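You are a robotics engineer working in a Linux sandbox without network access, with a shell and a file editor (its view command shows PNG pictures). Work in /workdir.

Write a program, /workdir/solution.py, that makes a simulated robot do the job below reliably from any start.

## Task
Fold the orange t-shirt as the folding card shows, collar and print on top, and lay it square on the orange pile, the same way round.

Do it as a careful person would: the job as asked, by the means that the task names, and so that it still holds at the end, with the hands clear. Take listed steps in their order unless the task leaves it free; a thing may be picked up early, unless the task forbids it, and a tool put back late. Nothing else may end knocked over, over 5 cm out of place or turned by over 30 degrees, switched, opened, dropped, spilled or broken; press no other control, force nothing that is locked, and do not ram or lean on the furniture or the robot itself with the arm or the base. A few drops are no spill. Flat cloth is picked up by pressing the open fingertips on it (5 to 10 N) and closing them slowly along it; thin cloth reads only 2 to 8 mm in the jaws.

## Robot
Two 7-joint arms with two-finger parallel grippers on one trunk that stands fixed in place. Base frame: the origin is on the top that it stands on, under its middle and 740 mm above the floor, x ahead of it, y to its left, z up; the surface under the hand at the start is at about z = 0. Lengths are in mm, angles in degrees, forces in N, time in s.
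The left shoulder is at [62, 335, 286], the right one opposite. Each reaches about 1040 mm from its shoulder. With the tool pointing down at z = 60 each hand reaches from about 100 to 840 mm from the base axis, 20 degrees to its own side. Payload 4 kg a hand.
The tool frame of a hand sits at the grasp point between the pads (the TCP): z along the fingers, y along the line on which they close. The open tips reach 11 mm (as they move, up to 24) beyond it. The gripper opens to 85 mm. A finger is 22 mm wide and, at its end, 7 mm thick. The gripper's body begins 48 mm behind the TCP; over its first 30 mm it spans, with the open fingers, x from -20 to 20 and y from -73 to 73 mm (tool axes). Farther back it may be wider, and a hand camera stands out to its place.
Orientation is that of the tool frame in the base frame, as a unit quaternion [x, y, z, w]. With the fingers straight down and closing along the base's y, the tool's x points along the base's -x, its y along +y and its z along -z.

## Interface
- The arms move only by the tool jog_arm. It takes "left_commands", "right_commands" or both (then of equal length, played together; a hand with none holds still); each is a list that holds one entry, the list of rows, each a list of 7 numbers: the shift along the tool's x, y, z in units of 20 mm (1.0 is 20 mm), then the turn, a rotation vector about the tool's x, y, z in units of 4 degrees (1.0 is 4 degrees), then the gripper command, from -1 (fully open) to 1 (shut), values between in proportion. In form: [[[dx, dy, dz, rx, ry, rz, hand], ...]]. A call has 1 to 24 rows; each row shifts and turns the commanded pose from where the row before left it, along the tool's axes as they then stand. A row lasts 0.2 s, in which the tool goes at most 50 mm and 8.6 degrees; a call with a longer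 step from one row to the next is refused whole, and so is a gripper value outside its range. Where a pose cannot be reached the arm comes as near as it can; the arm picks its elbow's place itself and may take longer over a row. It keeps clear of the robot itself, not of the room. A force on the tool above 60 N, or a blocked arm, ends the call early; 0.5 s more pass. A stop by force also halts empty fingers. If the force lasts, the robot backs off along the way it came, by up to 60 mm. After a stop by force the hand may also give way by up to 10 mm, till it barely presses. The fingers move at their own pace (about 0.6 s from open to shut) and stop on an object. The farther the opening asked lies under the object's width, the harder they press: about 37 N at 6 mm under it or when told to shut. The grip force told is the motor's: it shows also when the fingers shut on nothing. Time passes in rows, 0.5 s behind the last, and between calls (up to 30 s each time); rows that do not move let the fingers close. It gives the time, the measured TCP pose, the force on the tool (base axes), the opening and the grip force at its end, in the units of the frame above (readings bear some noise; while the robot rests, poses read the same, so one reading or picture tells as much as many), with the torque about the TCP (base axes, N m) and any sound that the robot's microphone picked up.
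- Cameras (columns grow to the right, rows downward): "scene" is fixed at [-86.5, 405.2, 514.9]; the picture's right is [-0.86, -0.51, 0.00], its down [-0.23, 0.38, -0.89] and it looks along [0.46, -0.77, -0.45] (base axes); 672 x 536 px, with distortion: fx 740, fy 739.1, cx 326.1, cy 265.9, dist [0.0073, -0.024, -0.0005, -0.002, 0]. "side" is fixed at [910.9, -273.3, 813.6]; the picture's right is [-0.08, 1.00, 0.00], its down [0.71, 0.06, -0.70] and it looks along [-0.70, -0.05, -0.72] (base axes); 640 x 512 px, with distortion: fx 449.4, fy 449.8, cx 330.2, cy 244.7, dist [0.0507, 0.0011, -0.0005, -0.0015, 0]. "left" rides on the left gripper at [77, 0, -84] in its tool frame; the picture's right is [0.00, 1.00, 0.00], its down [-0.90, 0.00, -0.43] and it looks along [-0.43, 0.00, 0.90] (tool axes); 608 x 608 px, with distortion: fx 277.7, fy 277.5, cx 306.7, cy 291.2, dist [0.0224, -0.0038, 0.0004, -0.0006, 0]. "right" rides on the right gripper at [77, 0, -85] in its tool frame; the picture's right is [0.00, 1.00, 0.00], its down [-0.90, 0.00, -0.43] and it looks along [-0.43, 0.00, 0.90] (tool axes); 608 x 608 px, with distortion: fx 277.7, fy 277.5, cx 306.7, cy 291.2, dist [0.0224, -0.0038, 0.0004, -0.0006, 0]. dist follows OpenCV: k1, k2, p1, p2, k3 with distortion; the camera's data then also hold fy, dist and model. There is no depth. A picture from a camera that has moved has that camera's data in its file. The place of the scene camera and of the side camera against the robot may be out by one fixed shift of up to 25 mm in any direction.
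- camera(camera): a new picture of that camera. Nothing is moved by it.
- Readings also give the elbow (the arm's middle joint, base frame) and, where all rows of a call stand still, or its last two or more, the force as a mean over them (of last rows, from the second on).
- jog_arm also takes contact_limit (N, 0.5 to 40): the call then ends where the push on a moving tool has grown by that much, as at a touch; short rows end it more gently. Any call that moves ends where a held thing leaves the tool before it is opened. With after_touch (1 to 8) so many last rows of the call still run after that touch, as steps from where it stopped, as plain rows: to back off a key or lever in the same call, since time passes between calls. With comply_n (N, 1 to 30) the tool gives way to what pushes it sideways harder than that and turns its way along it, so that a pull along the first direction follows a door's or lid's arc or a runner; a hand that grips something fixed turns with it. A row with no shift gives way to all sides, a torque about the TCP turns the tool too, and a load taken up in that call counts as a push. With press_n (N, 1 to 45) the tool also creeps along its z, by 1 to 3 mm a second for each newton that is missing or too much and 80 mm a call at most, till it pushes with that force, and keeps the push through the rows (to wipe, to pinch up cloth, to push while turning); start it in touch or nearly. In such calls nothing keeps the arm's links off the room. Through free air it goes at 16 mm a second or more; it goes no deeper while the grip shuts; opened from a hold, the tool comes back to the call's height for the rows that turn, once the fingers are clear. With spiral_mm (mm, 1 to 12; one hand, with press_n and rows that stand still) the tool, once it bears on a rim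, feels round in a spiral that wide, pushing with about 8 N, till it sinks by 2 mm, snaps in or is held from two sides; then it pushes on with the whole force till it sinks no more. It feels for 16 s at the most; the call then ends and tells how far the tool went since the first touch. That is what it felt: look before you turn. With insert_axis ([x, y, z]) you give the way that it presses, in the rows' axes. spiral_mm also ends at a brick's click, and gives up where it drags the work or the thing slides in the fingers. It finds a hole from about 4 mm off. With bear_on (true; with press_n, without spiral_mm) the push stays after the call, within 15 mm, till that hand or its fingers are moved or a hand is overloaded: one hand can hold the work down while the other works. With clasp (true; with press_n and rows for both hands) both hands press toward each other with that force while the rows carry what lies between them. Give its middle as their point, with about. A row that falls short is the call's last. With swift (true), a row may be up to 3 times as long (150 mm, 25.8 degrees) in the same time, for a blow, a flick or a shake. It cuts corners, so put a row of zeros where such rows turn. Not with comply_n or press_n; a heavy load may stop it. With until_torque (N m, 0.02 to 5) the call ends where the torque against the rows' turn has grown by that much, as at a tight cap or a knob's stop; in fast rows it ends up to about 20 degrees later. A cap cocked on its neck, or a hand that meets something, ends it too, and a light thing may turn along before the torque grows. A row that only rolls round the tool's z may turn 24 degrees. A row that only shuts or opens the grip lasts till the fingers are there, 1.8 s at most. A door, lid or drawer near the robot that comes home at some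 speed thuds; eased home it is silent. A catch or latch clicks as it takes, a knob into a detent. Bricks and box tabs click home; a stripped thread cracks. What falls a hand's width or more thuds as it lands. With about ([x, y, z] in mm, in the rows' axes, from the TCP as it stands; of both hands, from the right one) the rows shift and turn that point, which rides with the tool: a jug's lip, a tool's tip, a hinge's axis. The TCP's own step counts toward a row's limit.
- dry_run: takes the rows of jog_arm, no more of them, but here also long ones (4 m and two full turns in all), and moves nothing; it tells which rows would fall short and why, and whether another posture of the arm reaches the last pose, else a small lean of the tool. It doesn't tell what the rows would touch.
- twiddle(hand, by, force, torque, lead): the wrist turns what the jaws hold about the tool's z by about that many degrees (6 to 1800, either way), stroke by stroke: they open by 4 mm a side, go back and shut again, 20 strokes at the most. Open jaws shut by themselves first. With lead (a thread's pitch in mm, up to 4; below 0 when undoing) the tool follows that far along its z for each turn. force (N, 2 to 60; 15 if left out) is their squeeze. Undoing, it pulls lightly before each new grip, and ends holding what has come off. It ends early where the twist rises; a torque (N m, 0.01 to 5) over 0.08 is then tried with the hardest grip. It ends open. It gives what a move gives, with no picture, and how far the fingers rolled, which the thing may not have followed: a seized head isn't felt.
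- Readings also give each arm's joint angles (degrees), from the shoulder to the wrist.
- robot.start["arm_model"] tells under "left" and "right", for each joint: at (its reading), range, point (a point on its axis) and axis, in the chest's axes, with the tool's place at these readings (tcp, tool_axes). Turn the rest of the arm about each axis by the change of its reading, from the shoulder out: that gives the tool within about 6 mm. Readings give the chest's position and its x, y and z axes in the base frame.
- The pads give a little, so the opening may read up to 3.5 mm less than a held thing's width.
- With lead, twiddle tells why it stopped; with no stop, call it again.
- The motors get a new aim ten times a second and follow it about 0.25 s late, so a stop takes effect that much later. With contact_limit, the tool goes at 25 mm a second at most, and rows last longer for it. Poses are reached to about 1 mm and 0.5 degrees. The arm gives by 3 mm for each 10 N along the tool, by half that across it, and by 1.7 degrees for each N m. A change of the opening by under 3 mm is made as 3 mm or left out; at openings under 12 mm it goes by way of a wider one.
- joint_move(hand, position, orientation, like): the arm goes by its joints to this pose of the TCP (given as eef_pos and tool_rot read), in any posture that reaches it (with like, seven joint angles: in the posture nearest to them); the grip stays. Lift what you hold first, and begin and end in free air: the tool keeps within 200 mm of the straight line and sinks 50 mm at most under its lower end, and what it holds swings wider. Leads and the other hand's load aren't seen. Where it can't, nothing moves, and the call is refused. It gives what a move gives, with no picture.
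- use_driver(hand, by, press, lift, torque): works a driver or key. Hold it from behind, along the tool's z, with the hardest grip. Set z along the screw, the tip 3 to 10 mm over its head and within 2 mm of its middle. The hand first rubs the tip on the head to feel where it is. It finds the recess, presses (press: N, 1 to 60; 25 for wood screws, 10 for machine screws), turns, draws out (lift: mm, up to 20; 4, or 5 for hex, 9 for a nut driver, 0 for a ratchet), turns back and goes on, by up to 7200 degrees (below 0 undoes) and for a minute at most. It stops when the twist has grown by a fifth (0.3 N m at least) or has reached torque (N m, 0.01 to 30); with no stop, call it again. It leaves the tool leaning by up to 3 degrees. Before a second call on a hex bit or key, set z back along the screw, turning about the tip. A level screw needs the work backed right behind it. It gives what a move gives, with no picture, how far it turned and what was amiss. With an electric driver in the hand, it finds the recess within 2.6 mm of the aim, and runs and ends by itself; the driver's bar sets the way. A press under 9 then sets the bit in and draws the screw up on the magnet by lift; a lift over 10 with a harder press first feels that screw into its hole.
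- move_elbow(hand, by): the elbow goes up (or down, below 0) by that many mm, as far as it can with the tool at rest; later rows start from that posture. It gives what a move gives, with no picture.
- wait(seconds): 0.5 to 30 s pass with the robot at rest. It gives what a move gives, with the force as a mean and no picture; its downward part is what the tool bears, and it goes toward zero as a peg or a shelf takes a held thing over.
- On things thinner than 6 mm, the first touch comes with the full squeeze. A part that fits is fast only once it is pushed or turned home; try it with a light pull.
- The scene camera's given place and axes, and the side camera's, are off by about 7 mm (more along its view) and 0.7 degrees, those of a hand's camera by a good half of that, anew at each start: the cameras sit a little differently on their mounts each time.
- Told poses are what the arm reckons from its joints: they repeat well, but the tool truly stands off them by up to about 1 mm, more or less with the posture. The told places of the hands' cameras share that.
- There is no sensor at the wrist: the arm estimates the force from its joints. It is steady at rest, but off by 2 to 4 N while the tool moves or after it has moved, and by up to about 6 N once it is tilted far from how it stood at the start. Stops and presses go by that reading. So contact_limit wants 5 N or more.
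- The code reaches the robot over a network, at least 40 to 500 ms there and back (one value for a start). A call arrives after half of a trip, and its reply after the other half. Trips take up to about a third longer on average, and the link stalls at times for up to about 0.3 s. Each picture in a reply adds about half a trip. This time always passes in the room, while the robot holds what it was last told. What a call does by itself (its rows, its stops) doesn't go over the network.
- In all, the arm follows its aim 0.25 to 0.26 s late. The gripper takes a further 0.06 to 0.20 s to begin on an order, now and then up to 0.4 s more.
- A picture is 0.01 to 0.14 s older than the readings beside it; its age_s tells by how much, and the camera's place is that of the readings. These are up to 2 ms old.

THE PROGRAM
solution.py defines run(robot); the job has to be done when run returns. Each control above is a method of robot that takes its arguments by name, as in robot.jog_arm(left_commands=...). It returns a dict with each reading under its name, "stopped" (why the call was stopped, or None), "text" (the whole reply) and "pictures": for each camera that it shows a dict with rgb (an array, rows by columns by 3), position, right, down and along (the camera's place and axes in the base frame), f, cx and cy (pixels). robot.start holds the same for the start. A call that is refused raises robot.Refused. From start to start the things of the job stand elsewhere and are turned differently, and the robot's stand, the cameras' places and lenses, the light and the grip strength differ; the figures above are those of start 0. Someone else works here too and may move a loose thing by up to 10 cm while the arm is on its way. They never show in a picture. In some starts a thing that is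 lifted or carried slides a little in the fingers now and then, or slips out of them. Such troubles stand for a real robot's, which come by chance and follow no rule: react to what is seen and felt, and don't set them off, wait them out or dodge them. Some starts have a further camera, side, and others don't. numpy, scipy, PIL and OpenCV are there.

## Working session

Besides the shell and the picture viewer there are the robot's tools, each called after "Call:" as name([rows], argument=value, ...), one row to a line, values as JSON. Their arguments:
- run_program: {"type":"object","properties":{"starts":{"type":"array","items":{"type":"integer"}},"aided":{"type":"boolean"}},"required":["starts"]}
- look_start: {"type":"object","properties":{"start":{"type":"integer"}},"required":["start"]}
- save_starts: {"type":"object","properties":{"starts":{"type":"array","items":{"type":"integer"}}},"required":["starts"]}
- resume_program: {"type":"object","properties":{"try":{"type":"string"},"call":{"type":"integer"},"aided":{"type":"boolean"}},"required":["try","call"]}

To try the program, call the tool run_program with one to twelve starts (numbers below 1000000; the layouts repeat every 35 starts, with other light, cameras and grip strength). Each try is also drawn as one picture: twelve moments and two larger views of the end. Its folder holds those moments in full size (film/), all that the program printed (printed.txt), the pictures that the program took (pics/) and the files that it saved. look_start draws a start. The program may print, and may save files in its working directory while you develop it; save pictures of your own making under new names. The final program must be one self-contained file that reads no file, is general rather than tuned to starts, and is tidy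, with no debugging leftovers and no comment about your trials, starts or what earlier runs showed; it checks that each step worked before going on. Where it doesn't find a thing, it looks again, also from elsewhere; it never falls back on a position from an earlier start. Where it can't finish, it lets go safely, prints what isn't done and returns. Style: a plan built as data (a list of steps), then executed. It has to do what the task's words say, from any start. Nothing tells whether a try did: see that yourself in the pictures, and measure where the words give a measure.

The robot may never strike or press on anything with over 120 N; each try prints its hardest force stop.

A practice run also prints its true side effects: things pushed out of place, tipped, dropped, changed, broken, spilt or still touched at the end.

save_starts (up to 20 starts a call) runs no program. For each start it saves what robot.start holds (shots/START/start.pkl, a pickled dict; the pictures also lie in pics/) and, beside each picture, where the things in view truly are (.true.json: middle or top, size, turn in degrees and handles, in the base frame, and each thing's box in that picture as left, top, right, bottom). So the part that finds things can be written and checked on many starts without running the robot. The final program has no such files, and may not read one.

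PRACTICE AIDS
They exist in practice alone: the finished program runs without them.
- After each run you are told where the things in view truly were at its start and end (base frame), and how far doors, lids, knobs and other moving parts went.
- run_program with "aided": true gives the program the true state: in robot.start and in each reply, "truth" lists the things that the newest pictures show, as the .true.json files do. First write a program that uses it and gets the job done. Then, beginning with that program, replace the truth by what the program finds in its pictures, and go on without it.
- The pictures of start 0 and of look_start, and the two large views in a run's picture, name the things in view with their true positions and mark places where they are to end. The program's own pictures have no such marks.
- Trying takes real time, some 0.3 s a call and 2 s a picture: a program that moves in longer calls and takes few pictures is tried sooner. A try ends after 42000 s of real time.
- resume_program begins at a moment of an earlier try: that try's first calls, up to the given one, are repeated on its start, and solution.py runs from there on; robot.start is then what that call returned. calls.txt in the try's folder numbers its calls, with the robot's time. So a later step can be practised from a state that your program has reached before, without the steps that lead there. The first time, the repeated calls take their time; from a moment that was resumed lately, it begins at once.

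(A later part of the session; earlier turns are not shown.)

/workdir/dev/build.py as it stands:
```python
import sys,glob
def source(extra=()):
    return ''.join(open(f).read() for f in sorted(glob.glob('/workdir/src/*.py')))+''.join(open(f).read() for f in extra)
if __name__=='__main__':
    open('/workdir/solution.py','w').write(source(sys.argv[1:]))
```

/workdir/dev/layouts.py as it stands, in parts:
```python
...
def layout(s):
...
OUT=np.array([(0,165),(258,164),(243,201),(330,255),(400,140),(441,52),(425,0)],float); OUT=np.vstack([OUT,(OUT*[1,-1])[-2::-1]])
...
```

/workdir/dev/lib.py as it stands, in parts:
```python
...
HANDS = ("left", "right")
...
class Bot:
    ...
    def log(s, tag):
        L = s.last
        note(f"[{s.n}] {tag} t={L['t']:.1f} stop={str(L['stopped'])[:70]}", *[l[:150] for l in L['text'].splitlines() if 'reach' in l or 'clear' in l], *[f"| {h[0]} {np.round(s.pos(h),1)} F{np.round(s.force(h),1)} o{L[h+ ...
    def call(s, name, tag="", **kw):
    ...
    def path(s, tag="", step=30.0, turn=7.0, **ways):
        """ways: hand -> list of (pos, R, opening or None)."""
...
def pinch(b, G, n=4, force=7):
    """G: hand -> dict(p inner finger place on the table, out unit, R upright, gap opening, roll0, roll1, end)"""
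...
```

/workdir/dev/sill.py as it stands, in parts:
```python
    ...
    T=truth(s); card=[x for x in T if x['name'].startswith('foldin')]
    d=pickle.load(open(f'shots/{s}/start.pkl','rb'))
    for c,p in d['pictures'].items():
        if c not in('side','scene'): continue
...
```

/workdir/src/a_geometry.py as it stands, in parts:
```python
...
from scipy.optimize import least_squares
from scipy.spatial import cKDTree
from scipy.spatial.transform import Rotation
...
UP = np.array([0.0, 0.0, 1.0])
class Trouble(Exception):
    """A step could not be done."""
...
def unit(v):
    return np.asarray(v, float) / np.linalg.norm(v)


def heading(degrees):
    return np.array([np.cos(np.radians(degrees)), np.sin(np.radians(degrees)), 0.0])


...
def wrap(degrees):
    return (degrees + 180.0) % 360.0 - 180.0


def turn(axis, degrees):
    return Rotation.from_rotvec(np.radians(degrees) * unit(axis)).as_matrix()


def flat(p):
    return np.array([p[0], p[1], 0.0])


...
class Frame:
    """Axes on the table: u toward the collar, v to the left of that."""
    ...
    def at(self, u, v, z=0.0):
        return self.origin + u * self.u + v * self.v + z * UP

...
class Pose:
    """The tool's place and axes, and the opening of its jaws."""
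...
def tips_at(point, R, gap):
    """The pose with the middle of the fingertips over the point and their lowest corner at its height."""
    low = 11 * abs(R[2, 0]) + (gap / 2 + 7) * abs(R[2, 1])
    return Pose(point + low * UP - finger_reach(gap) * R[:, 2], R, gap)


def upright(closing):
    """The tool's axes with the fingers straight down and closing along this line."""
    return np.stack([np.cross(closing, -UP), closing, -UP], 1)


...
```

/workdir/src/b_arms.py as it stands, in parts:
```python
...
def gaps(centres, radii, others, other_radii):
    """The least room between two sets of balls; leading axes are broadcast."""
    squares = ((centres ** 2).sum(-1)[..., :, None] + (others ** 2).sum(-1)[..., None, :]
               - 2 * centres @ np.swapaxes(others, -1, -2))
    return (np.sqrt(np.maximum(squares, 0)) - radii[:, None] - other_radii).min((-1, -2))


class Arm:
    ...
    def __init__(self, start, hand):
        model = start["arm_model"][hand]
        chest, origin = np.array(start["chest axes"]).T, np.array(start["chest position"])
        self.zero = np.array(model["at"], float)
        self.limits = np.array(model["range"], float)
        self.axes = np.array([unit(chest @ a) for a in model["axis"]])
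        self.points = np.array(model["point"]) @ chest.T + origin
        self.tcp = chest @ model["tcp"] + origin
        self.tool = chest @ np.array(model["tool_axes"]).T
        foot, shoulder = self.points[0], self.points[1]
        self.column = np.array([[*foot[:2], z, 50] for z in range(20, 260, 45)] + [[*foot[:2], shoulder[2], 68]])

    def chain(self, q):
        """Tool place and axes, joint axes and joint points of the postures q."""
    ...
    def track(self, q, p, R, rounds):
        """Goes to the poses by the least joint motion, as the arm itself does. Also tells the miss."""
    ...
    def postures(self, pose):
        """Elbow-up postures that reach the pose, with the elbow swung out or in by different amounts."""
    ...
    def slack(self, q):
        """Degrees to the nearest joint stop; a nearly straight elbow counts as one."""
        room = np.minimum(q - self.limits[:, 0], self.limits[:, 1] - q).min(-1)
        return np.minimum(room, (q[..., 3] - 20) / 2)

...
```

View /workdir/view/a.png

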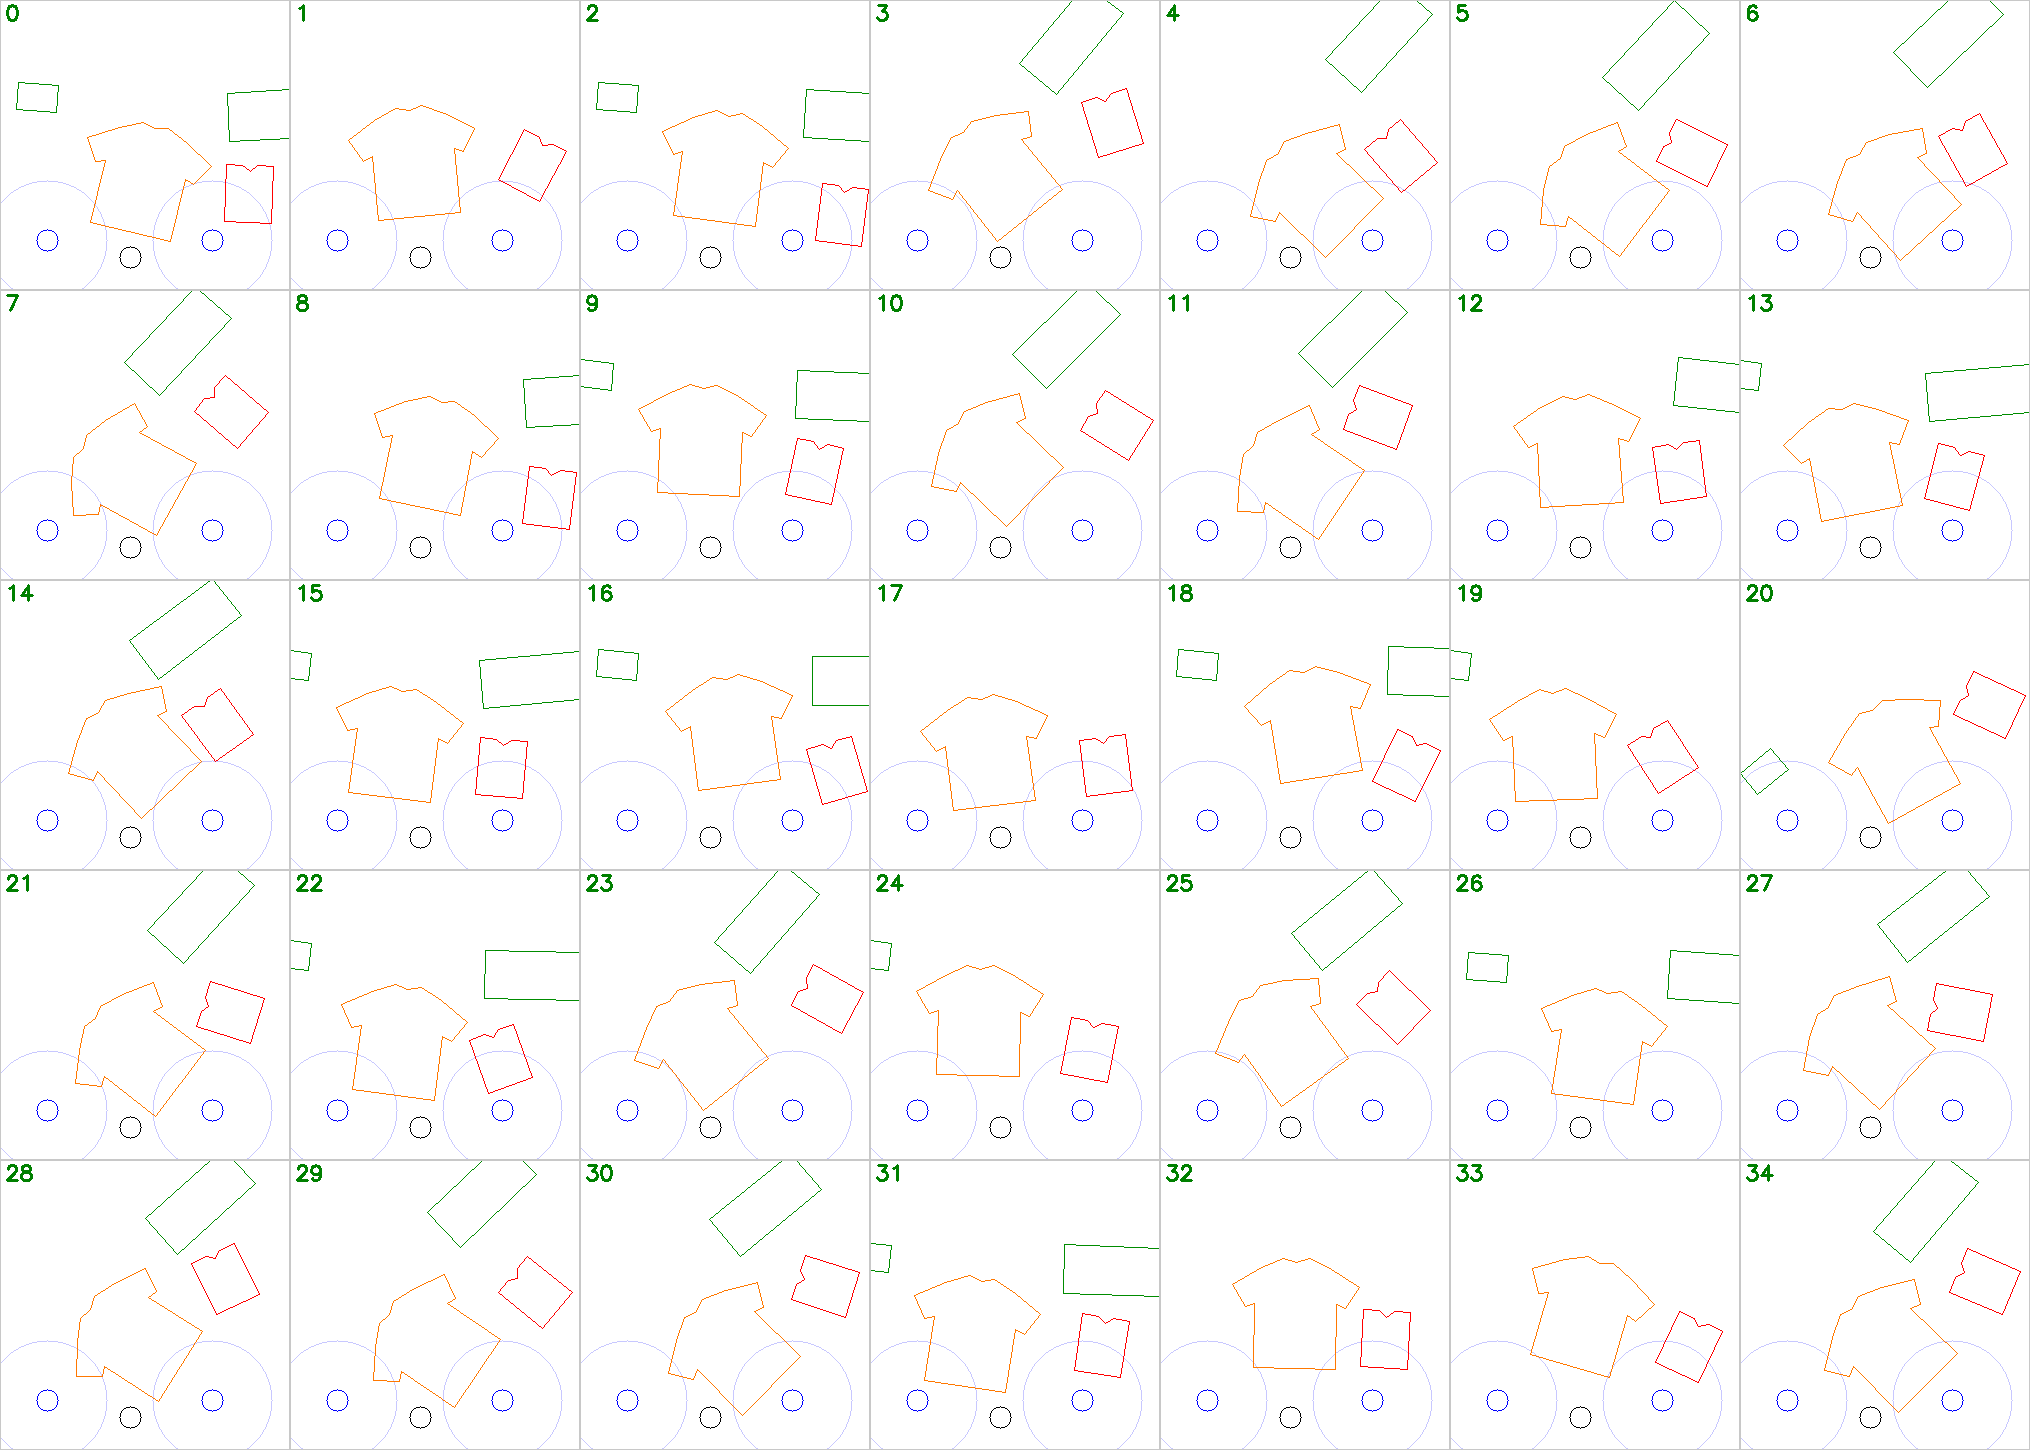

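```bash
cd /workdir; cat > src/c_vision.py <<'E'


# ---------------------------------------------------------------- seeing

class View:
    """One picture, read as a map of where orange cloth is; the balls are parts of the robot that hide things."""

    def __init__(self, picture, balls):
        self.eye = np.array(picture["position"], float)
        self.axes = np.array([picture[k] for k in ("right", "down", "along")], float)
        self.focal = np.array([picture["f"], picture.get("fy", picture["f"])], float)
        self.middle = np.array([picture["cx"], picture["cy"]], float)
        self.lens = np.array(picture.get("dist", np.zeros(5)), float)
        rgb = cv2.GaussianBlur(np.asarray(picture["rgb"], np.float32), (0, 0), 0.7) + 1
        bright = rgb.min(2)
        rgb /= np.median(rgb[bright >= np.percentile(bright, 70)], 0)
        self.warmth = (rgb[..., 0] - rgb[..., 1]) / (rgb[..., 0] + rgb[..., 1] + 0.1)
        self.pale = rgb[..., 2] / rgb[..., 0]
        rows, columns = np.indices(bright.shape)
        rays = np.dstack([(columns - self.middle[0]) / self.focal[0], (rows - self.middle[1]) / self.focal[1],
                          np.ones(bright.shape)]).astype(np.float32)
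        rays /= np.linalg.norm(rays, axis=2, keepdims=True)
        self.clear = np.ones(bright.shape, np.float32)
        for centre, radius in zip((balls[:, :3] - self.eye) @ self.axes.T, balls[:, 3]):
            if centre @ centre > (radius + 20) ** 2:
                self.clear[rays @ centre.astype(np.float32) > np.sqrt(centre @ centre - radius ** 2)] = 0

    def pixels(self, points):
        seen = (points - self.eye) @ self.axes.T
        x, y = (seen[..., k] / np.maximum(seen[..., 2], 1.0) for k in (0, 1))
        k1, k2, p1, p2, k3 = self.lens
        r2 = np.minimum(x * x + y * y, 3.0)
        swell = 1 + k1 * r2 + k2 * r2 ** 2 + k3 * r2 ** 3
        bent = np.stack([x * swell + 2 * p1 * x * y + p2 * (r2 + 2 * x * x),
                         y * swell + 2 * p2 * x * y + p1 * (r2 + 2 * y * y)], -1)
        return np.where(seen[..., 2:] > 1, bent * self.focal + self.middle, -1e4).astype(np.float32)

    def onto(self, points, z):
        """Slides points along their lines of sight to the height z."""
        return self.eye + (points - self.eye) * (z - self.eye[2]) / (points[..., 2:] - self.eye[2])

    def patches(self, centre, z, reach, cell):
        """The orange things round the centre, taken as lying at the height z; the largest first."""
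        ticks = np.arange(-reach, reach, cell)
        grid = flat(centre) + np.stack([*np.meshgrid(ticks, ticks, indexing="ij"), np.full((len(ticks),) * 2, z)], -1)
        pixels = self.pixels(grid)
        warmth, pale, clear = (cv2.remap(layer, pixels, None, cv2.INTER_LINEAR)
                               for layer in (self.warmth, self.pale, self.clear))
        hidden = ndimage.binary_dilation(clear < 0.5, iterations=2, border_value=1)
        cloth = ndimage.binary_opening((warmth > 0.13) & (clear >= 0.5), iterations=2)
        labels, count = ndimage.label(cloth)
        found = []
        for label in np.flatnonzero(np.bincount(labels.ravel())[1:] * cell ** 2 > 9000) + 1:
            own = labels == label
            if np.median(warmth[own]) < 0.19:
                continue
            whole = ndimage.binary_fill_holes(own)
            rim = max(cv2.findContours(whole.astype(np.uint8), cv2.RETR_EXTERNAL, cv2.CHAIN_APPROX_NONE)[0], key=len)[:, 0]
            white = ndimage.binary_erosion(whole, iterations=int(8 / cell)) & (pale > 0.7)
            found.append(Patch(grid[rim[:, 1], rim[:, 0]], grid[whole], grid[white], cell, bool((own & hidden).any())))
        return sorted(found, key=lambda patch: -patch.area)


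@dataclass
class Patch:
    """An orange thing seen from above: its rim, the cells inside it and those with white print."""
    rim: np.ndarray
    cells: np.ndarray
    white: np.ndarray
    cell: float
    cut: bool

    @property
    def area(self):
        return len(self.cells) * self.cell ** 2

    @property
    def printed(self):
        return len(self.white) * self.cell ** 2 > 1200

    @property
    def centre(self):
        return flat(self.cells.mean(0))

    def squared(self, near=None):
        """The heading of the straight edges, out of the four the one nearest to the given heading."""
        chords = np.roll(self.rim, -int(30 / self.cell), 0) - self.rim
        angles = np.degrees(np.arctan2(chords[:, 1], chords[:, 0]))
        offsets = lambda yaw: (angles - yaw + 45) % 90 - 45
        yaw = max(np.arange(90.0), key=lambda yaw: np.exp(-(offsets(yaw) / 5) ** 2).sum())
        for _ in range(8):
            yaw += np.average(offsets(yaw), weights=np.exp(-(offsets(yaw) / 6) ** 2))
        return yaw if near is None else near + (yaw - near + 45) % 90 - 45

    def edge(self, frame, axis, sign, low, high):
        """Where the rim lies along u (axis 0) or v (axis 1), on one side, every 4 mm of a stretch of the other axis."""
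        local = frame.local(self.rim)
        bands = (np.abs(local[:, 1 - axis] - place) <= 2 for place in np.arange(low, high + 1, 4.0))
        places = [sign * (sign * local[band, axis]).max() for band in bands if band.any()]
        if not places:
            raise Trouble("the shirt does not lie in the expected shape")
        return np.array(places)

    def outermost(self, frame, way):
        """The point of the rim, as (u, v), that lies farthest this way."""
        local = frame.local(self.rim)
        far = local @ way
        return local[far > far.max() - 1.5].mean(0)

    def rectangle(self, near=None):
        """A frame in the middle of a folded shirt, with its length and width."""
        frame = Frame(self.centre, self.squared(near))
        left, right = (np.median(self.edge(frame, 1, sign, -70, 70)) for sign in (1, -1))
        frame = Frame(frame.at(0, (left + right) / 2), frame.yaw)
        fold = np.median(self.edge(frame, 0, -1, -60, 60))
        collar = np.mean([self.edge(frame, 0, 1, *sorted((20 * sign, 80 * sign))).max() for sign in (1, -1)])
        return Frame(frame.at((fold + collar) / 2, 0), frame.yaw), collar - fold, left - right

    def collar_heading(self):
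        """Of a spread shirt: the way toward its wide end."""
        def widening(yaw):
            u, v = Frame(self.centre, yaw).local(self.cells).T
            return np.mean(u * v * v)
        return wrap(max(self.squared() + 90 * np.arange(4), key=widening))
E
cat > dev/t_vis.py <<'E'
import sys; sys.path.insert(0,'dev')
from layouts import *
import build; exec(build.source())
def balls(d):
    B=[MAST_BALLS]
    for h in HANDS:
        a=Arm(d,h); B+=[a.column,np.c_[a.balls(np.array([d[h+'_joint angles']]),85)[0],RADII]]
    return np.vstack(B)
import time
for s in sorted(map(int,os.listdir('shots'))):
    d=pickle.load(open(f'shots/{s}/start.pkl','rb')); L=layout(s); T=Frame(L['hem'],L['yaw'])
    for h in HANDS:
        t0=time.process_time(); v=View(d['pictures'][h],balls(d)); P=v.patches(T.at(230,0),2,400,1.25); t1=time.process_time()-t0
        for p in P[:1]:
            if p.cut or p.area<1e5: continue
            yaw=p.collar_heading(); f=Frame(p.centre,yaw)
            hem=np.median(p.edge(f,0,-1,-100,100)); l,r=(np.median(p.edge(f,1,k,hem+20,hem+200)) for k in(1,-1)); F=Frame(f.at(hem,(l+r)/2),yaw)
            uv=v.pixels(p.cells[::50]).astype(int); w=v.warmth[uv[:,1],uv[:,0]]
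            print(s,h,'area',int(p.area),'dyaw %.1f'%wrap(yaw-L['yaw']),'hem',T.local(F.origin).round(1),'w %.1f'%(l-r),'len %.1f'%p.edge(F,0,1,-80,80).max(),'tips',p.outermost(F,[0,1]).round(),p.outermost(F,[0,-1]).round(),'warm',np.percentile(w,[2,50]).round(2),len(p.white),'t%.2f'%t1)
E
python3 dev/t_vis.py
```

```text
(no output)
```

```bash
cd /workdir; cat > dev/t_vis2.py <<'E'
exec(open('dev/t_vis.py').read().split('import time')[0])
ims=[]
for s,h in ((25,'left'),(25,'right'),(9,'left'),(9,'right'),(0,'right'),(20,'left')):
    d=pickle.load(open(f'shots/{s}/start.pkl','rb')); v=View(d['pictures'][h],balls(d)); L=layout(s); T=Frame(L['hem'],L['yaw'])
    im=d['pictures'][h]['rgb'][:,:,::-1].copy(); im[v.clear<0.5,1]=im[v.clear<0.5,1]//2+100
    for p in v.patches(T.at(230,0),2,600,1.5):
        print(s,h,p.area,p.cut,len(p.white)); cv2.polylines(im,[v.pixels(p.rim).astype(np.int32)],True,(255,0,0))
    ims.append(im)
cv2.imwrite('view/a.png',np.vstack([np.hstack(ims[:3]),np.hstack(ims[3:])]))
E
python3 dev/t_vis2.py
```

```text
25 left 124546.5 True 0
25 right 89311.5 True 0
25 right 49810.5 True 1678
9 left 132763.5 True 0
9 right 146900.25 True 0
9 right 28388.25 True 664
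0 right 85392.0 True 0
0 right 25476.75 True 61
20 left 95591.25 True 0
```

View /workdir/view/a.png

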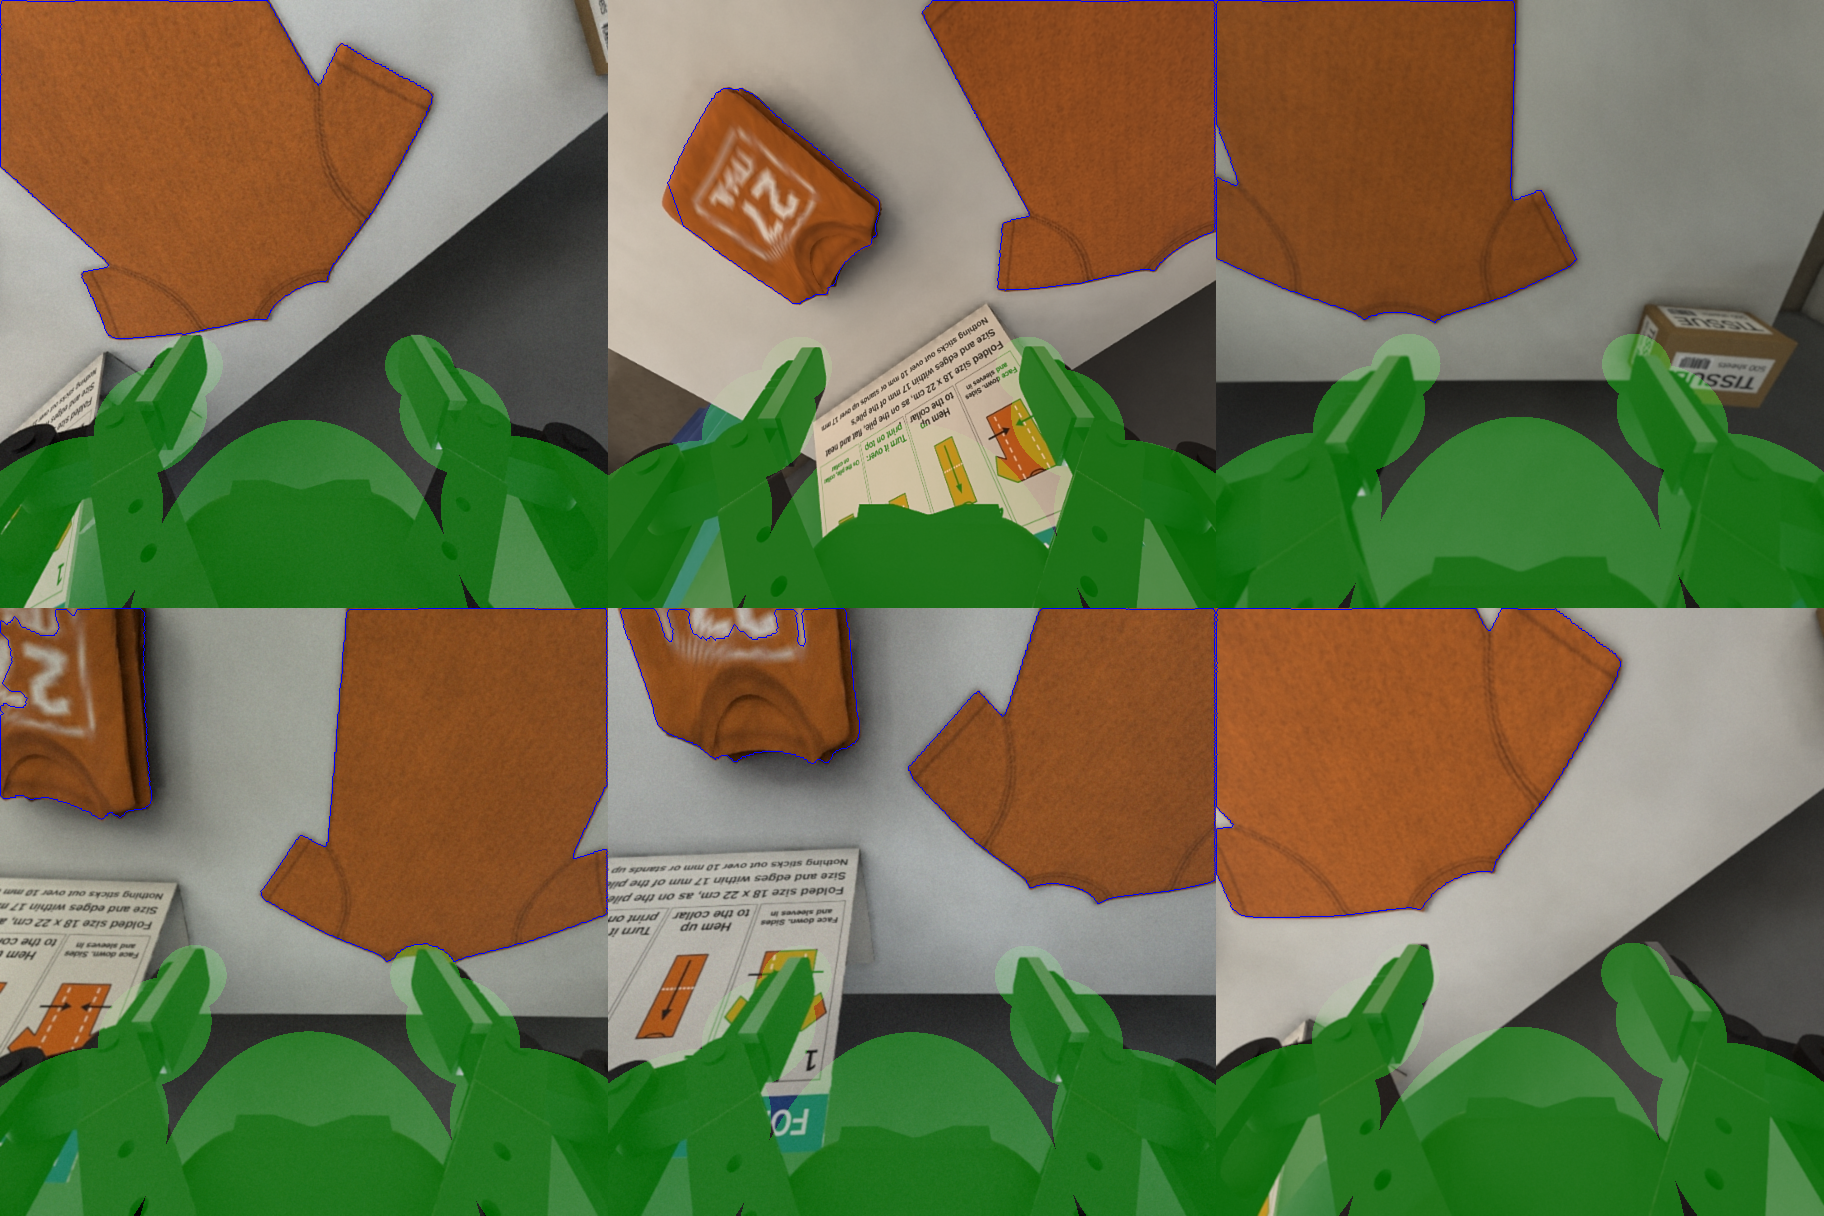

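```bash
cd /workdir; cat > src/d_planning.py <<'E'


# ---------------------------------------------------------------- choosing postures

@dataclass
class Stroke:
    """One way for a hand to do something: named runs of poses, and what speaks against this way."""
    cost: float
    phases: dict
    posture: np.ndarray = None
    balls: np.ndarray = None

    @property
    def poses(self):
        return [pose for run in self.phases.values() for pose in run]


def crowding(room, wanted):
    return np.where(room < -4, np.inf, (np.maximum(wanted - room, 0) / 10) ** 2)


class Planner:
    """Picks strokes and postures that keep off the joint stops, the robot and what stands on the table."""

    def __init__(self, start):
        self.arms = {hand: Arm(start, hand) for hand in HANDS}
        self.pile = None
        self.fence = None
        self.random = np.random.default_rng(0)

    def fence_in(self, points):
        """Low down, the arms keep over these points, seen to be free, and the table between them and the robot."""
        feet = [arm.points[0, :2] + offset for arm in self.arms.values() for offset in ((-300, 250), (-300, -250))]
        self.fence = ConvexHull(np.vstack([points[:, :2], feet])).equations

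    def room(self, hand, balls, floor=None):
        """Free millimetres round an arm. The fingers may touch the table and the pile unless a floor is given."""
        other = self.arms[HANDS[hand == "left"]]
        fixed, own = np.vstack([MAST_BALLS, other.column]), self.arms[hand].column
        rooms = [gaps(balls, RADII, fixed[:, :3], fixed[:, 3]),
                 gaps(balls[..., ON_HAND, :], RADII[ON_HAND], own[:, :3], own[:, 3])]
        counted = RADII > (16 if floor is None else 0)
        centres, radii = balls[..., counted, :], RADII[counted]
        rooms.append((centres[..., 2] - radii).min(-1) + (20 if floor is None else -floor))
        if self.pile:
            beyond = np.concatenate([np.abs(self.pile.frame.local(centres)) - self.pile.size / 2 - 8,
                                     centres[..., 2:] - self.pile.top + (15 if floor is None else -30)], -1)
            rooms.append((np.linalg.norm(np.maximum(beyond, 0), axis=-1) - radii).min(-1))
        if self.fence is not None:
            outside = (centres[..., :2] @ self.fence[:, :2].T + self.fence[:, 2]).max(-1) + radii
            height = centres[..., 2] - radii
            rooms.append((np.interp(height, [0, 280, 330], [75, 150, 260]) - outside).min(-1))
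        return np.min(rooms, 0)

    def rate(self, hand, strokes, now):
        """The strokes that the hand can do, each in every fit posture, the best first."""
        arm = self.arms[hand]
        seeds = [arm.postures(stroke.poses[0]) for stroke in strokes]
        index = np.repeat(np.arange(len(strokes)), len(seeds[0]))
        places, axes, openings = (np.array([[getattr(pose, name) for pose in stroke.poses] for stroke in strokes])[index]
                                  for name in ("p", "R", "gap"))
        q = wrap(arm.track(np.vstack(seeds), places[:, 0], axes[:, 0], 12)[0])
        first, balls, least = q, np.zeros((*openings.shape, len(RADII), 3)), np.full((2, len(q)), np.inf)
        alive = np.arange(len(q))
        for k in range(places.shape[1]):
            q, miss = arm.track(q, places[alive, k], axes[alive, k], 3)
            balls[alive, k] = arm.balls(q, openings[alive, k])
            least[:, alive] = np.minimum(least[:, alive], [self.room(hand, balls[alive, k]), arm.slack(q)])
            fit = (miss < 3) & (least[0, alive] > -4) & (least[1, alive] > 2)
            alive, q = alive[fit], q[fit]
            if not len(alive):
                return []
        costs = (crowding(least[0], 22) + crowding(2.5 * least[1], 28) + np.abs(first - now).sum(1) / 800
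                 + (np.maximum(560 - balls[:, :, 4, 2].mean(1), 0) / 150) ** 2)
        rated = [replace(strokes[index[k]], cost=strokes[index[k]].cost + costs[k], posture=first[k], balls=balls[k])
                 for k in alive]
        return sorted(rated, key=lambda stroke: stroke.cost)

    def choose(self, alternatives, now):
        """Each alternative lists strokes for both hands; gives the cost and the best pair that keeps apart."""
        best = (np.inf, None)
        for strokes in alternatives:
            rated = {}
            for hand in HANDS:
                rated[hand] = self.rate(hand, strokes[hand], now[hand])[:70]
                if not rated[hand] or rated[hand][0].cost > best[0]:
                    break
            else:
                rights = np.array([stroke.balls[::2] for stroke in rated["right"]])
                for left in rated["left"]:
                    if left.cost + rated["right"][0].cost < best[0]:
                        apart = gaps(left.balls[::2], RADII, rights, RADII).min(1)
                        costs = left.cost + crowding(apart, 14) + [stroke.cost for stroke in rated["right"]]
                        if costs.min() < best[0]:
                            best = (costs.min(), {"left": left, "right": rated["right"][costs.argmin()]})
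        return best

    def route(self, hand, start, goal, other, gap):
        """Postures to go through, by the joints, past the other arm's balls; None if there is no way."""
        arm, shares = self.arms[hand], np.linspace(0, 1, 15)[:, None]

        def room(a, b):
            q = (a[:, None] + shares * (b - a)[:, None]).reshape(-1, 7)
            balls = arm.balls(q, gap)
            free = np.minimum(self.room(hand, balls, floor=70), gaps(balls, RADII, other, RADII) - 5)
            tool = arm.chain(q)[0].reshape(len(a), -1, 3)
            line = tool[:, :1] + shares * (tool[:, -1:] - tool[:, :1])
            strays = np.linalg.norm(tool - line, axis=2).max(1) > 170
            sinks = tool[..., 2].min(1) < line[..., 2].min(1) - 35
            return np.where(strays | sinks, -np.inf, free.reshape(len(a), -1).min(1))

        ends = np.array([start, goal])
        wanted = min(15, room(ends, ends).min() - 3)
        if room(ends[:1], ends[1:])[0] >= wanted:
            return [goal]
        for spread in (0.6, 1.0, 1.5):
            vias = start + self.random.uniform(0, 1, (120, 1)) * (goal - start)
            vias += spread * self.random.normal(0, [20, 18, 15, 18, 12, 18, 25], vias.shape)
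            vias = vias[arm.slack(vias) > 5]
            starts, goals = np.tile(start, (len(vias), 1)), np.tile(goal, (len(vias), 1))
            vias = vias[np.minimum(room(starts, vias), room(vias, goals)) >= wanted]
            if len(vias):
                return [min(vias, key=lambda q: np.linalg.norm(q - start) + np.linalg.norm(q - goal)), goal]
        return None
E
sed -i 's/from scipy.spatial import cKDTree/from scipy.spatial import ConvexHull, cKDTree/' src/a_geometry.py
cat > src/e_strokes.py <<'E'


# ---------------------------------------------------------------- strokes

HOVER = 115.0
PITCHES = (0, 10, -10, 20, -20, 30, -30)
CAMERA_PLACE = np.array([77.0, 0.0, -84.5])
CLEAR_SIGHT = np.array([-0.122, 0.0, 0.993])  # middle of what a hand's camera sees past the fingers


@dataclass
class Pile:
    frame: Frame
    size: np.ndarray
    top: float


@dataclass
class Pinch:
    """The inner finger stays on the point; the outer one starts on the table beyond the edge and closes on it."""
    point: np.ndarray
    out: np.ndarray
    gap: float
    rolls: tuple = (2, 2)
    filled: float = 3.0

    def axes(self, flip, pitch, roll):
        return turn(np.cross(UP, self.out), roll) @ turn(self.out, pitch) @ upright(flip * self.out)

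    def phases(self, flip, pitch):
        def pose(share, z):
            roll, gap = np.interp(share, [0, 1], self.rolls), np.interp(share, [0, 1], [self.gap, self.filled])
            return tips_at(self.point + self.out * gap / 2 * np.cos(np.radians(roll)) + z * UP, self.axes(flip, pitch, roll), gap)
        rows = max(4, round((self.gap - self.filled) / 9))
        closing = [pose(k / rows, 1) for k in range(rows + 1)]
        return {"down": [pose(0, z) for z in (HOVER, 70, 25, 1)], "close": closing[:-1] + [replace(closing[-1], gap=0.0)]}


def arch(start, end, count, rise):
    """Points of a pointed arch, with the share of the way: cloth led along it is never pulled taut."""
    for angle in np.linspace(0, np.pi, count + 1)[1:]:
        x, z = np.cos(angle), np.sin(angle)
        norm = (abs(x) ** 1.5 + z ** 1.5) ** (2 / 3)
        yield angle / np.pi, start + (end - start) * (1 - x / norm) / 2 + UP * rise * z / norm


def let_go(last, onward, gap, sweep):
    """Opens, strokes the curled edge out flat with the trailing finger, and lifts off."""
    opened = Pose(last.p + onward * (gap / 2 - 2), last.R, gap)
    ahead = lambda way, dz: replace(opened, p=opened.p + way * onward + dz * UP)
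    return [opened, ahead(0.5, 0), ahead(sweep / 2, 0), ahead(sweep, 0), ahead(sweep + 8, 30), ahead(sweep + 8, 70),
            ahead(sweep + 8, HOVER - 5)]


def fold_strokes(pinch, target, rows, height):
    """Pinches an edge, leads it over to the target and lets it go there at this height."""
    strokes = []
    for flip, pitch in itertools.product((1, -1), PITCHES):
        rise = 0.425 * np.linalg.norm(target - pinch.point)
        over = [tips_at(point, pinch.axes(flip, pitch, pinch.rolls[1] * (1 - share)), 0.0)
                for share, point in arch(pinch.point + 2 * UP, target + height * UP, rows, rise)]
        phases = {**pinch.phases(flip, pitch), "over": over, "off": let_go(over[-1], -pinch.out, 17 + pinch.filled, 40)}
        strokes.append(Stroke((pitch / 14) ** 2, phases))
    return strokes


def slide_strokes(point, frame, moved, z):
    """Presses the open fingertips on cloth and takes it from one frame to another."""
    strokes, (u, v), count = [], frame.local(point), 8
    for closing in (0, 90, 180, 270):
        def pose(share, height):
            now = Frame(frame.origin + share * (moved.origin - frame.origin), frame.yaw + share * (moved.yaw - frame.yaw))
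            return tips_at(now.at(u, v, height), upright(heading(now.yaw + closing)), 80.0)
        phases = {"down": [pose(0, height) for height in (z + HOVER, z + 70, z + 28, z + 5)],
                  "along": [pose(share, z + 5) for share in np.linspace(0, 1, count + 1)],
                  "off": [pose(1, height) for height in (z + 28, z + 70, z + HOVER)]}
        strokes.append(Stroke(0.0 if closing % 180 else 0.7, phases))
    return strokes


def look_strokes(frame, half_size, z, nearest=380.0):
    """Holds the camera over the frame's origin, high enough to see this far along and across it."""
    strokes, target = [], frame.at(0, 0, z)
    for swing, aside in itertools.product(range(0, 360, 45), (0, 70, 140)):
        upward = heading(frame.yaw + swing)
        tall, wide = (np.abs([way @ frame.u, way @ frame.v]) @ half_size for way in (upward, np.cross(UP, upward)))
        eye = target + UP * max(nearest, 2.1 * tall, 1.15 * wide) + aside * unit(flat(np.array([150, -200, 0]) - target))
        sight = unit(target - eye)
        across = unit(np.cross(sight, upward))
        R = np.stack([np.cross(across, sight), across, sight], 1) @ turn([0, 1, 0], np.degrees(np.arcsin(-CLEAR_SIGHT[0])))
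        strokes.append(Stroke((aside / 60) ** 2 + (eye[2] - z - nearest) / 100, {"look": [Pose(eye - R @ CAMERA_PLACE, R, 85.0)]}))
    return strokes


def rest_strokes(arm):
    """Keeps a hand up near its own shoulder, out of the way."""
    shoulder, side = arm.points[1], np.sign(arm.points[1, 1])
    return [Stroke(0.0, {"rest": [Pose(flat(shoulder) + [190, side * 50, 300], upright(heading(closing)), 85.0)]})
            for closing in (0, 90, 180, 270)]
E
cat > dev/t_plan.py <<'E'
import sys,time; sys.path.insert(0,'dev')
from layouts import *
import build; exec(build.source())
def setup(s):
    d=pickle.load(open(f'shots/{s}/start.pkl','rb')); L=layout(s); S=Frame(L['hem'],L['yaw']); P=Planner(d)
    if L['pile'] is None: L['pile']=(np.array([230,-480.,0]),-5.)
    P.pile=Pile(Frame(*L['pile']),np.array([229.,189]),62.)
    P.fence_in(np.array([S.at(*p) for p in OUT]+[P.pile.frame.at(a*115,b*95) for a in(1,-1) for b in(1,-1)]))
    return d,L,S,P,{h:np.array(d[h+'_joint angles']) for h in HANDS}
def cardgap(L,ch):
    t=L['card']
    if not t: return 999
    F=Frame(np.array(t['centre'])*[1,1,0],t['yaw']+90)
    pts=np.array([F.at(-96+z*0.36,v,z) for z in range(0,266,15) for v in range(-210,211,15)])
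    return int(min(gaps(s.balls,RADII,pts,np.zeros(len(pts))).min() for s in ch.values()))
def desc(L,P,r):
    c,ch=r
    if ch is None: return 'NONE'
    return '%.1f '%c+' '.join('%s:p%d r%d'%(h[0],np.degrees(np.arcsin(s.poses[0].R[2,0])),P.room(h,s.balls).min()) for h,s in ch.items())+' a%d c%d'%(gaps(ch['left'].balls,RADII,ch['right'].balls,RADII).min(),cardgap(L,ch))
def side(S,k):
    a=fold_strokes(Pinch(S.at(18,k*139),k*S.v,36),S.at(18,k*56),10,10); b=fold_strokes(Pinch(S.at(324,k*228),k*S.v,38),S.at(324,-k*33),10,10)
    return [dict(left=a,right=b),dict(left=b,right=a)]
def hem(S):
    return [{h:fold_strokes(Pinch(S.at(30,k*64),-S.u,42,(4,4),7),S.at(384,k*64),14,18) for h,k in(('left',1),('right',-1))}]
if __name__=='__main__':
  for s in range(35):
    d,L,S,P,now=setup(s); t0=time.time()
    r=[P.choose(a,now) for a in (side(S,-1),side(S,1),hem(S),[dict(left=rest_strokes(P.arms['left']),right=look_strokes(Frame(S.at(220,0),S.yaw),np.array([250,285]),0))])]
    print(s,' | '.join(desc(L,P,x) for x in r),'%.1fs'%(time.time()-t0),flush=True)
E
python3 dev/t_plan.py
```

```text
0 3.3 l:p-19 r19 r:p0 r14 a59 c107 | 2.6 l:p0 r38 r:p-9 r9 a31 c209 | 15.5 l:p0 r5 r:p0 r0 a7 c132 | 1.9 l:p0 r73 r:p7 r270 a315 c366 1.3s
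1 0.6 l:p0 r38 r:p0 r74 a70 c999 | 0.6 l:p0 r42 r:p0 r36 a79 c999 | 4.2 l:p0 r36 r:p0 r44 a7 c999 | 2.1 l:p0 r69 r:p7 r278 a212 c999 1.3s
2 0.6 l:p0 r23 r:p0 r74 a73 c57 | 0.6 l:p0 r39 r:p0 r22 a79 c184 | 6.7 l:p0 r24 r:p0 r36 a7 c137 | 2.1 l:p0 r72 r:p7 r278 a266 c422 1.4s
3 0.6 l:p0 r74 r:p0 r66 a15 c71 | 12.6 l:p19 r14 r:p-29 r1 a56 c229 | NONE | 2.0 l:p0 r72 r:p7 r271 a261 c428 1.0s
4 3.4 l:p-19 r23 r:p0 r16 a16 c109 | 4.5 l:p-9 r4 r:p0 r71 a15 c271 | NONE | 2.1 l:p0 r56 r:p7 r199 a380 c483 0.9s
5 3.5 l:p-19 r21 r:p0 r16 a14 c37 | 2.1 l:p-9 r14 r:p0 r45 a9 c204 | 11.0 l:p-9 r16 r:p29 r13 a56 c80 | 2.0 l:p0 r60 r:p7 r192 a272 c352 1.2s
6 3.5 l:p-19 r15 r:p0 r19 a19 c124 | 6.8 l:p-9 r-1 r:p0 r71 a19 c269 | NONE | 2.0 l:p0 r55 r:p7 r193 a375 c516 0.9s
7 1.8 l:p9 r65 r:p9 r37 a13 c36 | 3.0 l:p0 r16 r:p-19 r43 a15 c200 | 3.6 l:p0 r45 r:p19 r32 a9 c144 | 2.0 l:p0 r72 r:p7 r240 a276 c391 1.3s
8 0.9 l:p0 r35 r:p0 r74 a73 c90 | 0.7 l:p0 r38 r:p0 r39 a66 c225 | 3.9 l:p0 r44 r:p0 r25 a8 c169 | 2.1 l:p0 r74 r:p7 r168 a257 c455 1.4s
9 0.3 l:p0 r33 r:p0 r74 a121 c69 | 0.4 l:p0 r39 r:p0 r52 a70 c234 | 3.2 l:p9 r46 r:p-9 r36 a10 c190 | 2.1 l:p0 r68 r:p7 r274 a247 c439 1.3s
10 1.6 l:p0 r50 r:p9 r75 a111 c39 | NONE | 6.1 l:p0 r44 r:p-19 r16 a23 c136 | 2.0 l:p0 r72 r:p7 r285 a270 c390 1.2s
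11 1.7 l:p9 r34 r:p9 r37 a2 c67 | 2.0 l:p0 r20 r:p-9 r51 a0 c235 | 6.0 l:p0 r36 r:p29 r13 a32 c113 | 2.0 l:p0 r73 r:p7 r236 a307 c433 1.2s
12 0.5 l:p0 r44 r:p0 r54 a77 c106 | 0.6 l:p0 r42 r:p0 r41 a78 c264 | 4.0 l:p0 r35 r:p0 r44 a7 c230 | 2.1 l:p0 r72 r:p7 r279 a227 c492 1.5s
13 0.8 l:p0 r17 r:p0 r54 a74 c32 | 0.5 l:p0 r43 r:p0 r21 a62 c199 | 7.6 l:p9 r30 r:p-9 r22 a10 c159 | 2.0 l:p0 r67 r:p7 r254 a203 c412 1.2s
14 2.9 l:p9 r10 r:p0 r16 a10 c-3 | NONE | 8.2 l:p9 r34 r:p29 r13 a13 c20 | 2.0 l:p0 r72 r:p7 r282 a300 c400 0.9s
15 0.9 l:p0 r35 r:p0 r17 a119 c83 | 0.9 l:p0 r37 r:p0 r17 a11 c207 | 10.3 l:p19 r46 r:p-19 r13 a18 c101 | 2.1 l:p0 r68 r:p7 r252 a173 c446 1.3s
16 0.4 l:p0 r31 r:p0 r51 a25 c24 | 0.7 l:p0 r18 r:p0 r45 a68 c190 | 6.7 l:p-19 r16 r:p19 r46 a18 c215 | 2.1 l:p0 r72 r:p7 r285 a332 c391 1.3s
17 1.1 l:p-9 r33 r:p0 r74 a88 c999 | 1.1 l:p0 r43 r:p-9 r36 a53 c999 | NONE | 2.0 l:p0 r71 r:p7 r265 a186 c999 1.3s
18 0.5 l:p0 r23 r:p0 r46 a39 c15 | 1.0 l:p-9 r54 r:p0 r42 a84 c180 | 6.5 l:p-19 r16 r:p19 r46 a18 c207 | 2.0 l:p0 r72 r:p7 r282 a340 c384 1.4s
19 1.1 l:p-9 r59 r:p0 r58 a65 c999 | 1.0 l:p0 r39 r:p-9 r21 a41 c999 | 11.7 l:p19 r46 r:p-19 r6 a18 c999 | 2.1 l:p0 r67 r:p7 r248 a171 c999 1.4s
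20 3.1 l:p19 r21 r:p0 r27 a27 c999 | NONE | NONE | 2.0 l:p0 r69 r:p7 r220 a375 c999 0.8s
21 1.7 l:p9 r21 r:p9 r37 a8 c84 | 1.5 l:p0 r12 r:p0 r37 a12 c251 | 6.2 l:p0 r38 r:p29 r13 a32 c123 | 2.0 l:p0 r72 r:p7 r250 a309 c435 1.5s
22 1.6 l:p0 r29 r:p-9 r21 a56 c102 | 1.1 l:p0 r37 r:p-9 r20 a39 c211 | NONE | 2.1 l:p0 r69 r:p7 r246 a140 c466 1.3s
23 0.7 l:p0 r72 r:p0 r63 a16 c10 | 8.8 l:p19 r11 r:p-19 r6 a106 c169 | NONE | 2.0 l:p0 r72 r:p7 r276 a245 c382 1.2s
24 0.8 l:p0 r37 r:p-9 r75 a72 c999 | 0.3 l:p0 r38 r:p0 r20 a34 c999 | 5.3 l:p9 r46 r:p-9 r35 a10 c999 | 2.1 l:p0 r70 r:p7 r259 a156 c999 1.4s
25 0.7 l:p0 r74 r:p0 r60 a20 c17 | 4.8 l:p9 r43 r:p-19 r21 a82 c147 | NONE | 2.0 l:p0 r71 r:p7 r289 a246 c391 1.3s
26 1.7 l:p-9 r20 r:p0 r16 a17 c53 | 1.0 l:p0 r40 r:p-9 r24 a69 c165 | NONE | 2.1 l:p0 r73 r:p7 r236 a296 c442 1.1s
27 2.0 l:p0 r44 r:p9 r12 a120 c44 | NONE | 7.2 l:p9 r26 r:p29 r13 a10 c88 | 2.0 l:p0 r72 r:p7 r274 a275 c424 1.2s
28 1.8 l:p9 r45 r:p9 r37 a5 c77 | 0.9 l:p0 r32 r:p0 r36 a7 c243 | 3.3 l:p0 r43 r:p19 r32 a9 c184 | 1.9 l:p0 r72 r:p7 r264 a301 c419 1.4s
29 1.8 l:p9 r22 r:p9 r37 a4 c90 | 1.2 l:p9 r22 r:p0 r49 a13 c251 | 6.0 l:p0 r16 r:p29 r13 a32 c126 | 2.0 l:p0 r71 r:p7 r246 a331 c467 1.3s
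30 2.9 l:p-19 r40 r:p0 r37 a15 c68 | 3.2 l:p-9 r8 r:p0 r63 a20 c204 | NONE | 2.0 l:p0 r65 r:p7 r209 a371 c477 0.9s
31 2.7 l:p0 r74 r:p-19 r22 a54 c110 | 2.7 l:p0 r37 r:p-19 r25 a59 c227 | NONE | 2.1 l:p0 r67 r:p7 r225 a153 c449 1.0s
32 0.3 l:p0 r25 r:p0 r42 a76 c999 | 0.3 l:p0 r41 r:p0 r22 a89 c999 | 3.5 l:p0 r44 r:p0 r44 a7 c999 | 2.0 l:p0 r71 r:p7 r281 a255 c999 1.2s
33 0.7 l:p0 r19 r:p0 r47 a105 c999 | 0.5 l:p0 r37 r:p0 r28 a56 c999 | 4.0 l:p0 r44 r:p0 r37 a7 c999 | 2.1 l:p0 r72 r:p7 r138 a241 c999 1.2s
34 2.3 l:p-9 r35 r:p9 r60 a5 c38 | 3.7 l:p0 r5 r:p0 r70 a14 c174 | NONE | 2.0 l:p0 r70 r:p7 r226 a357 c425 0.9s
```

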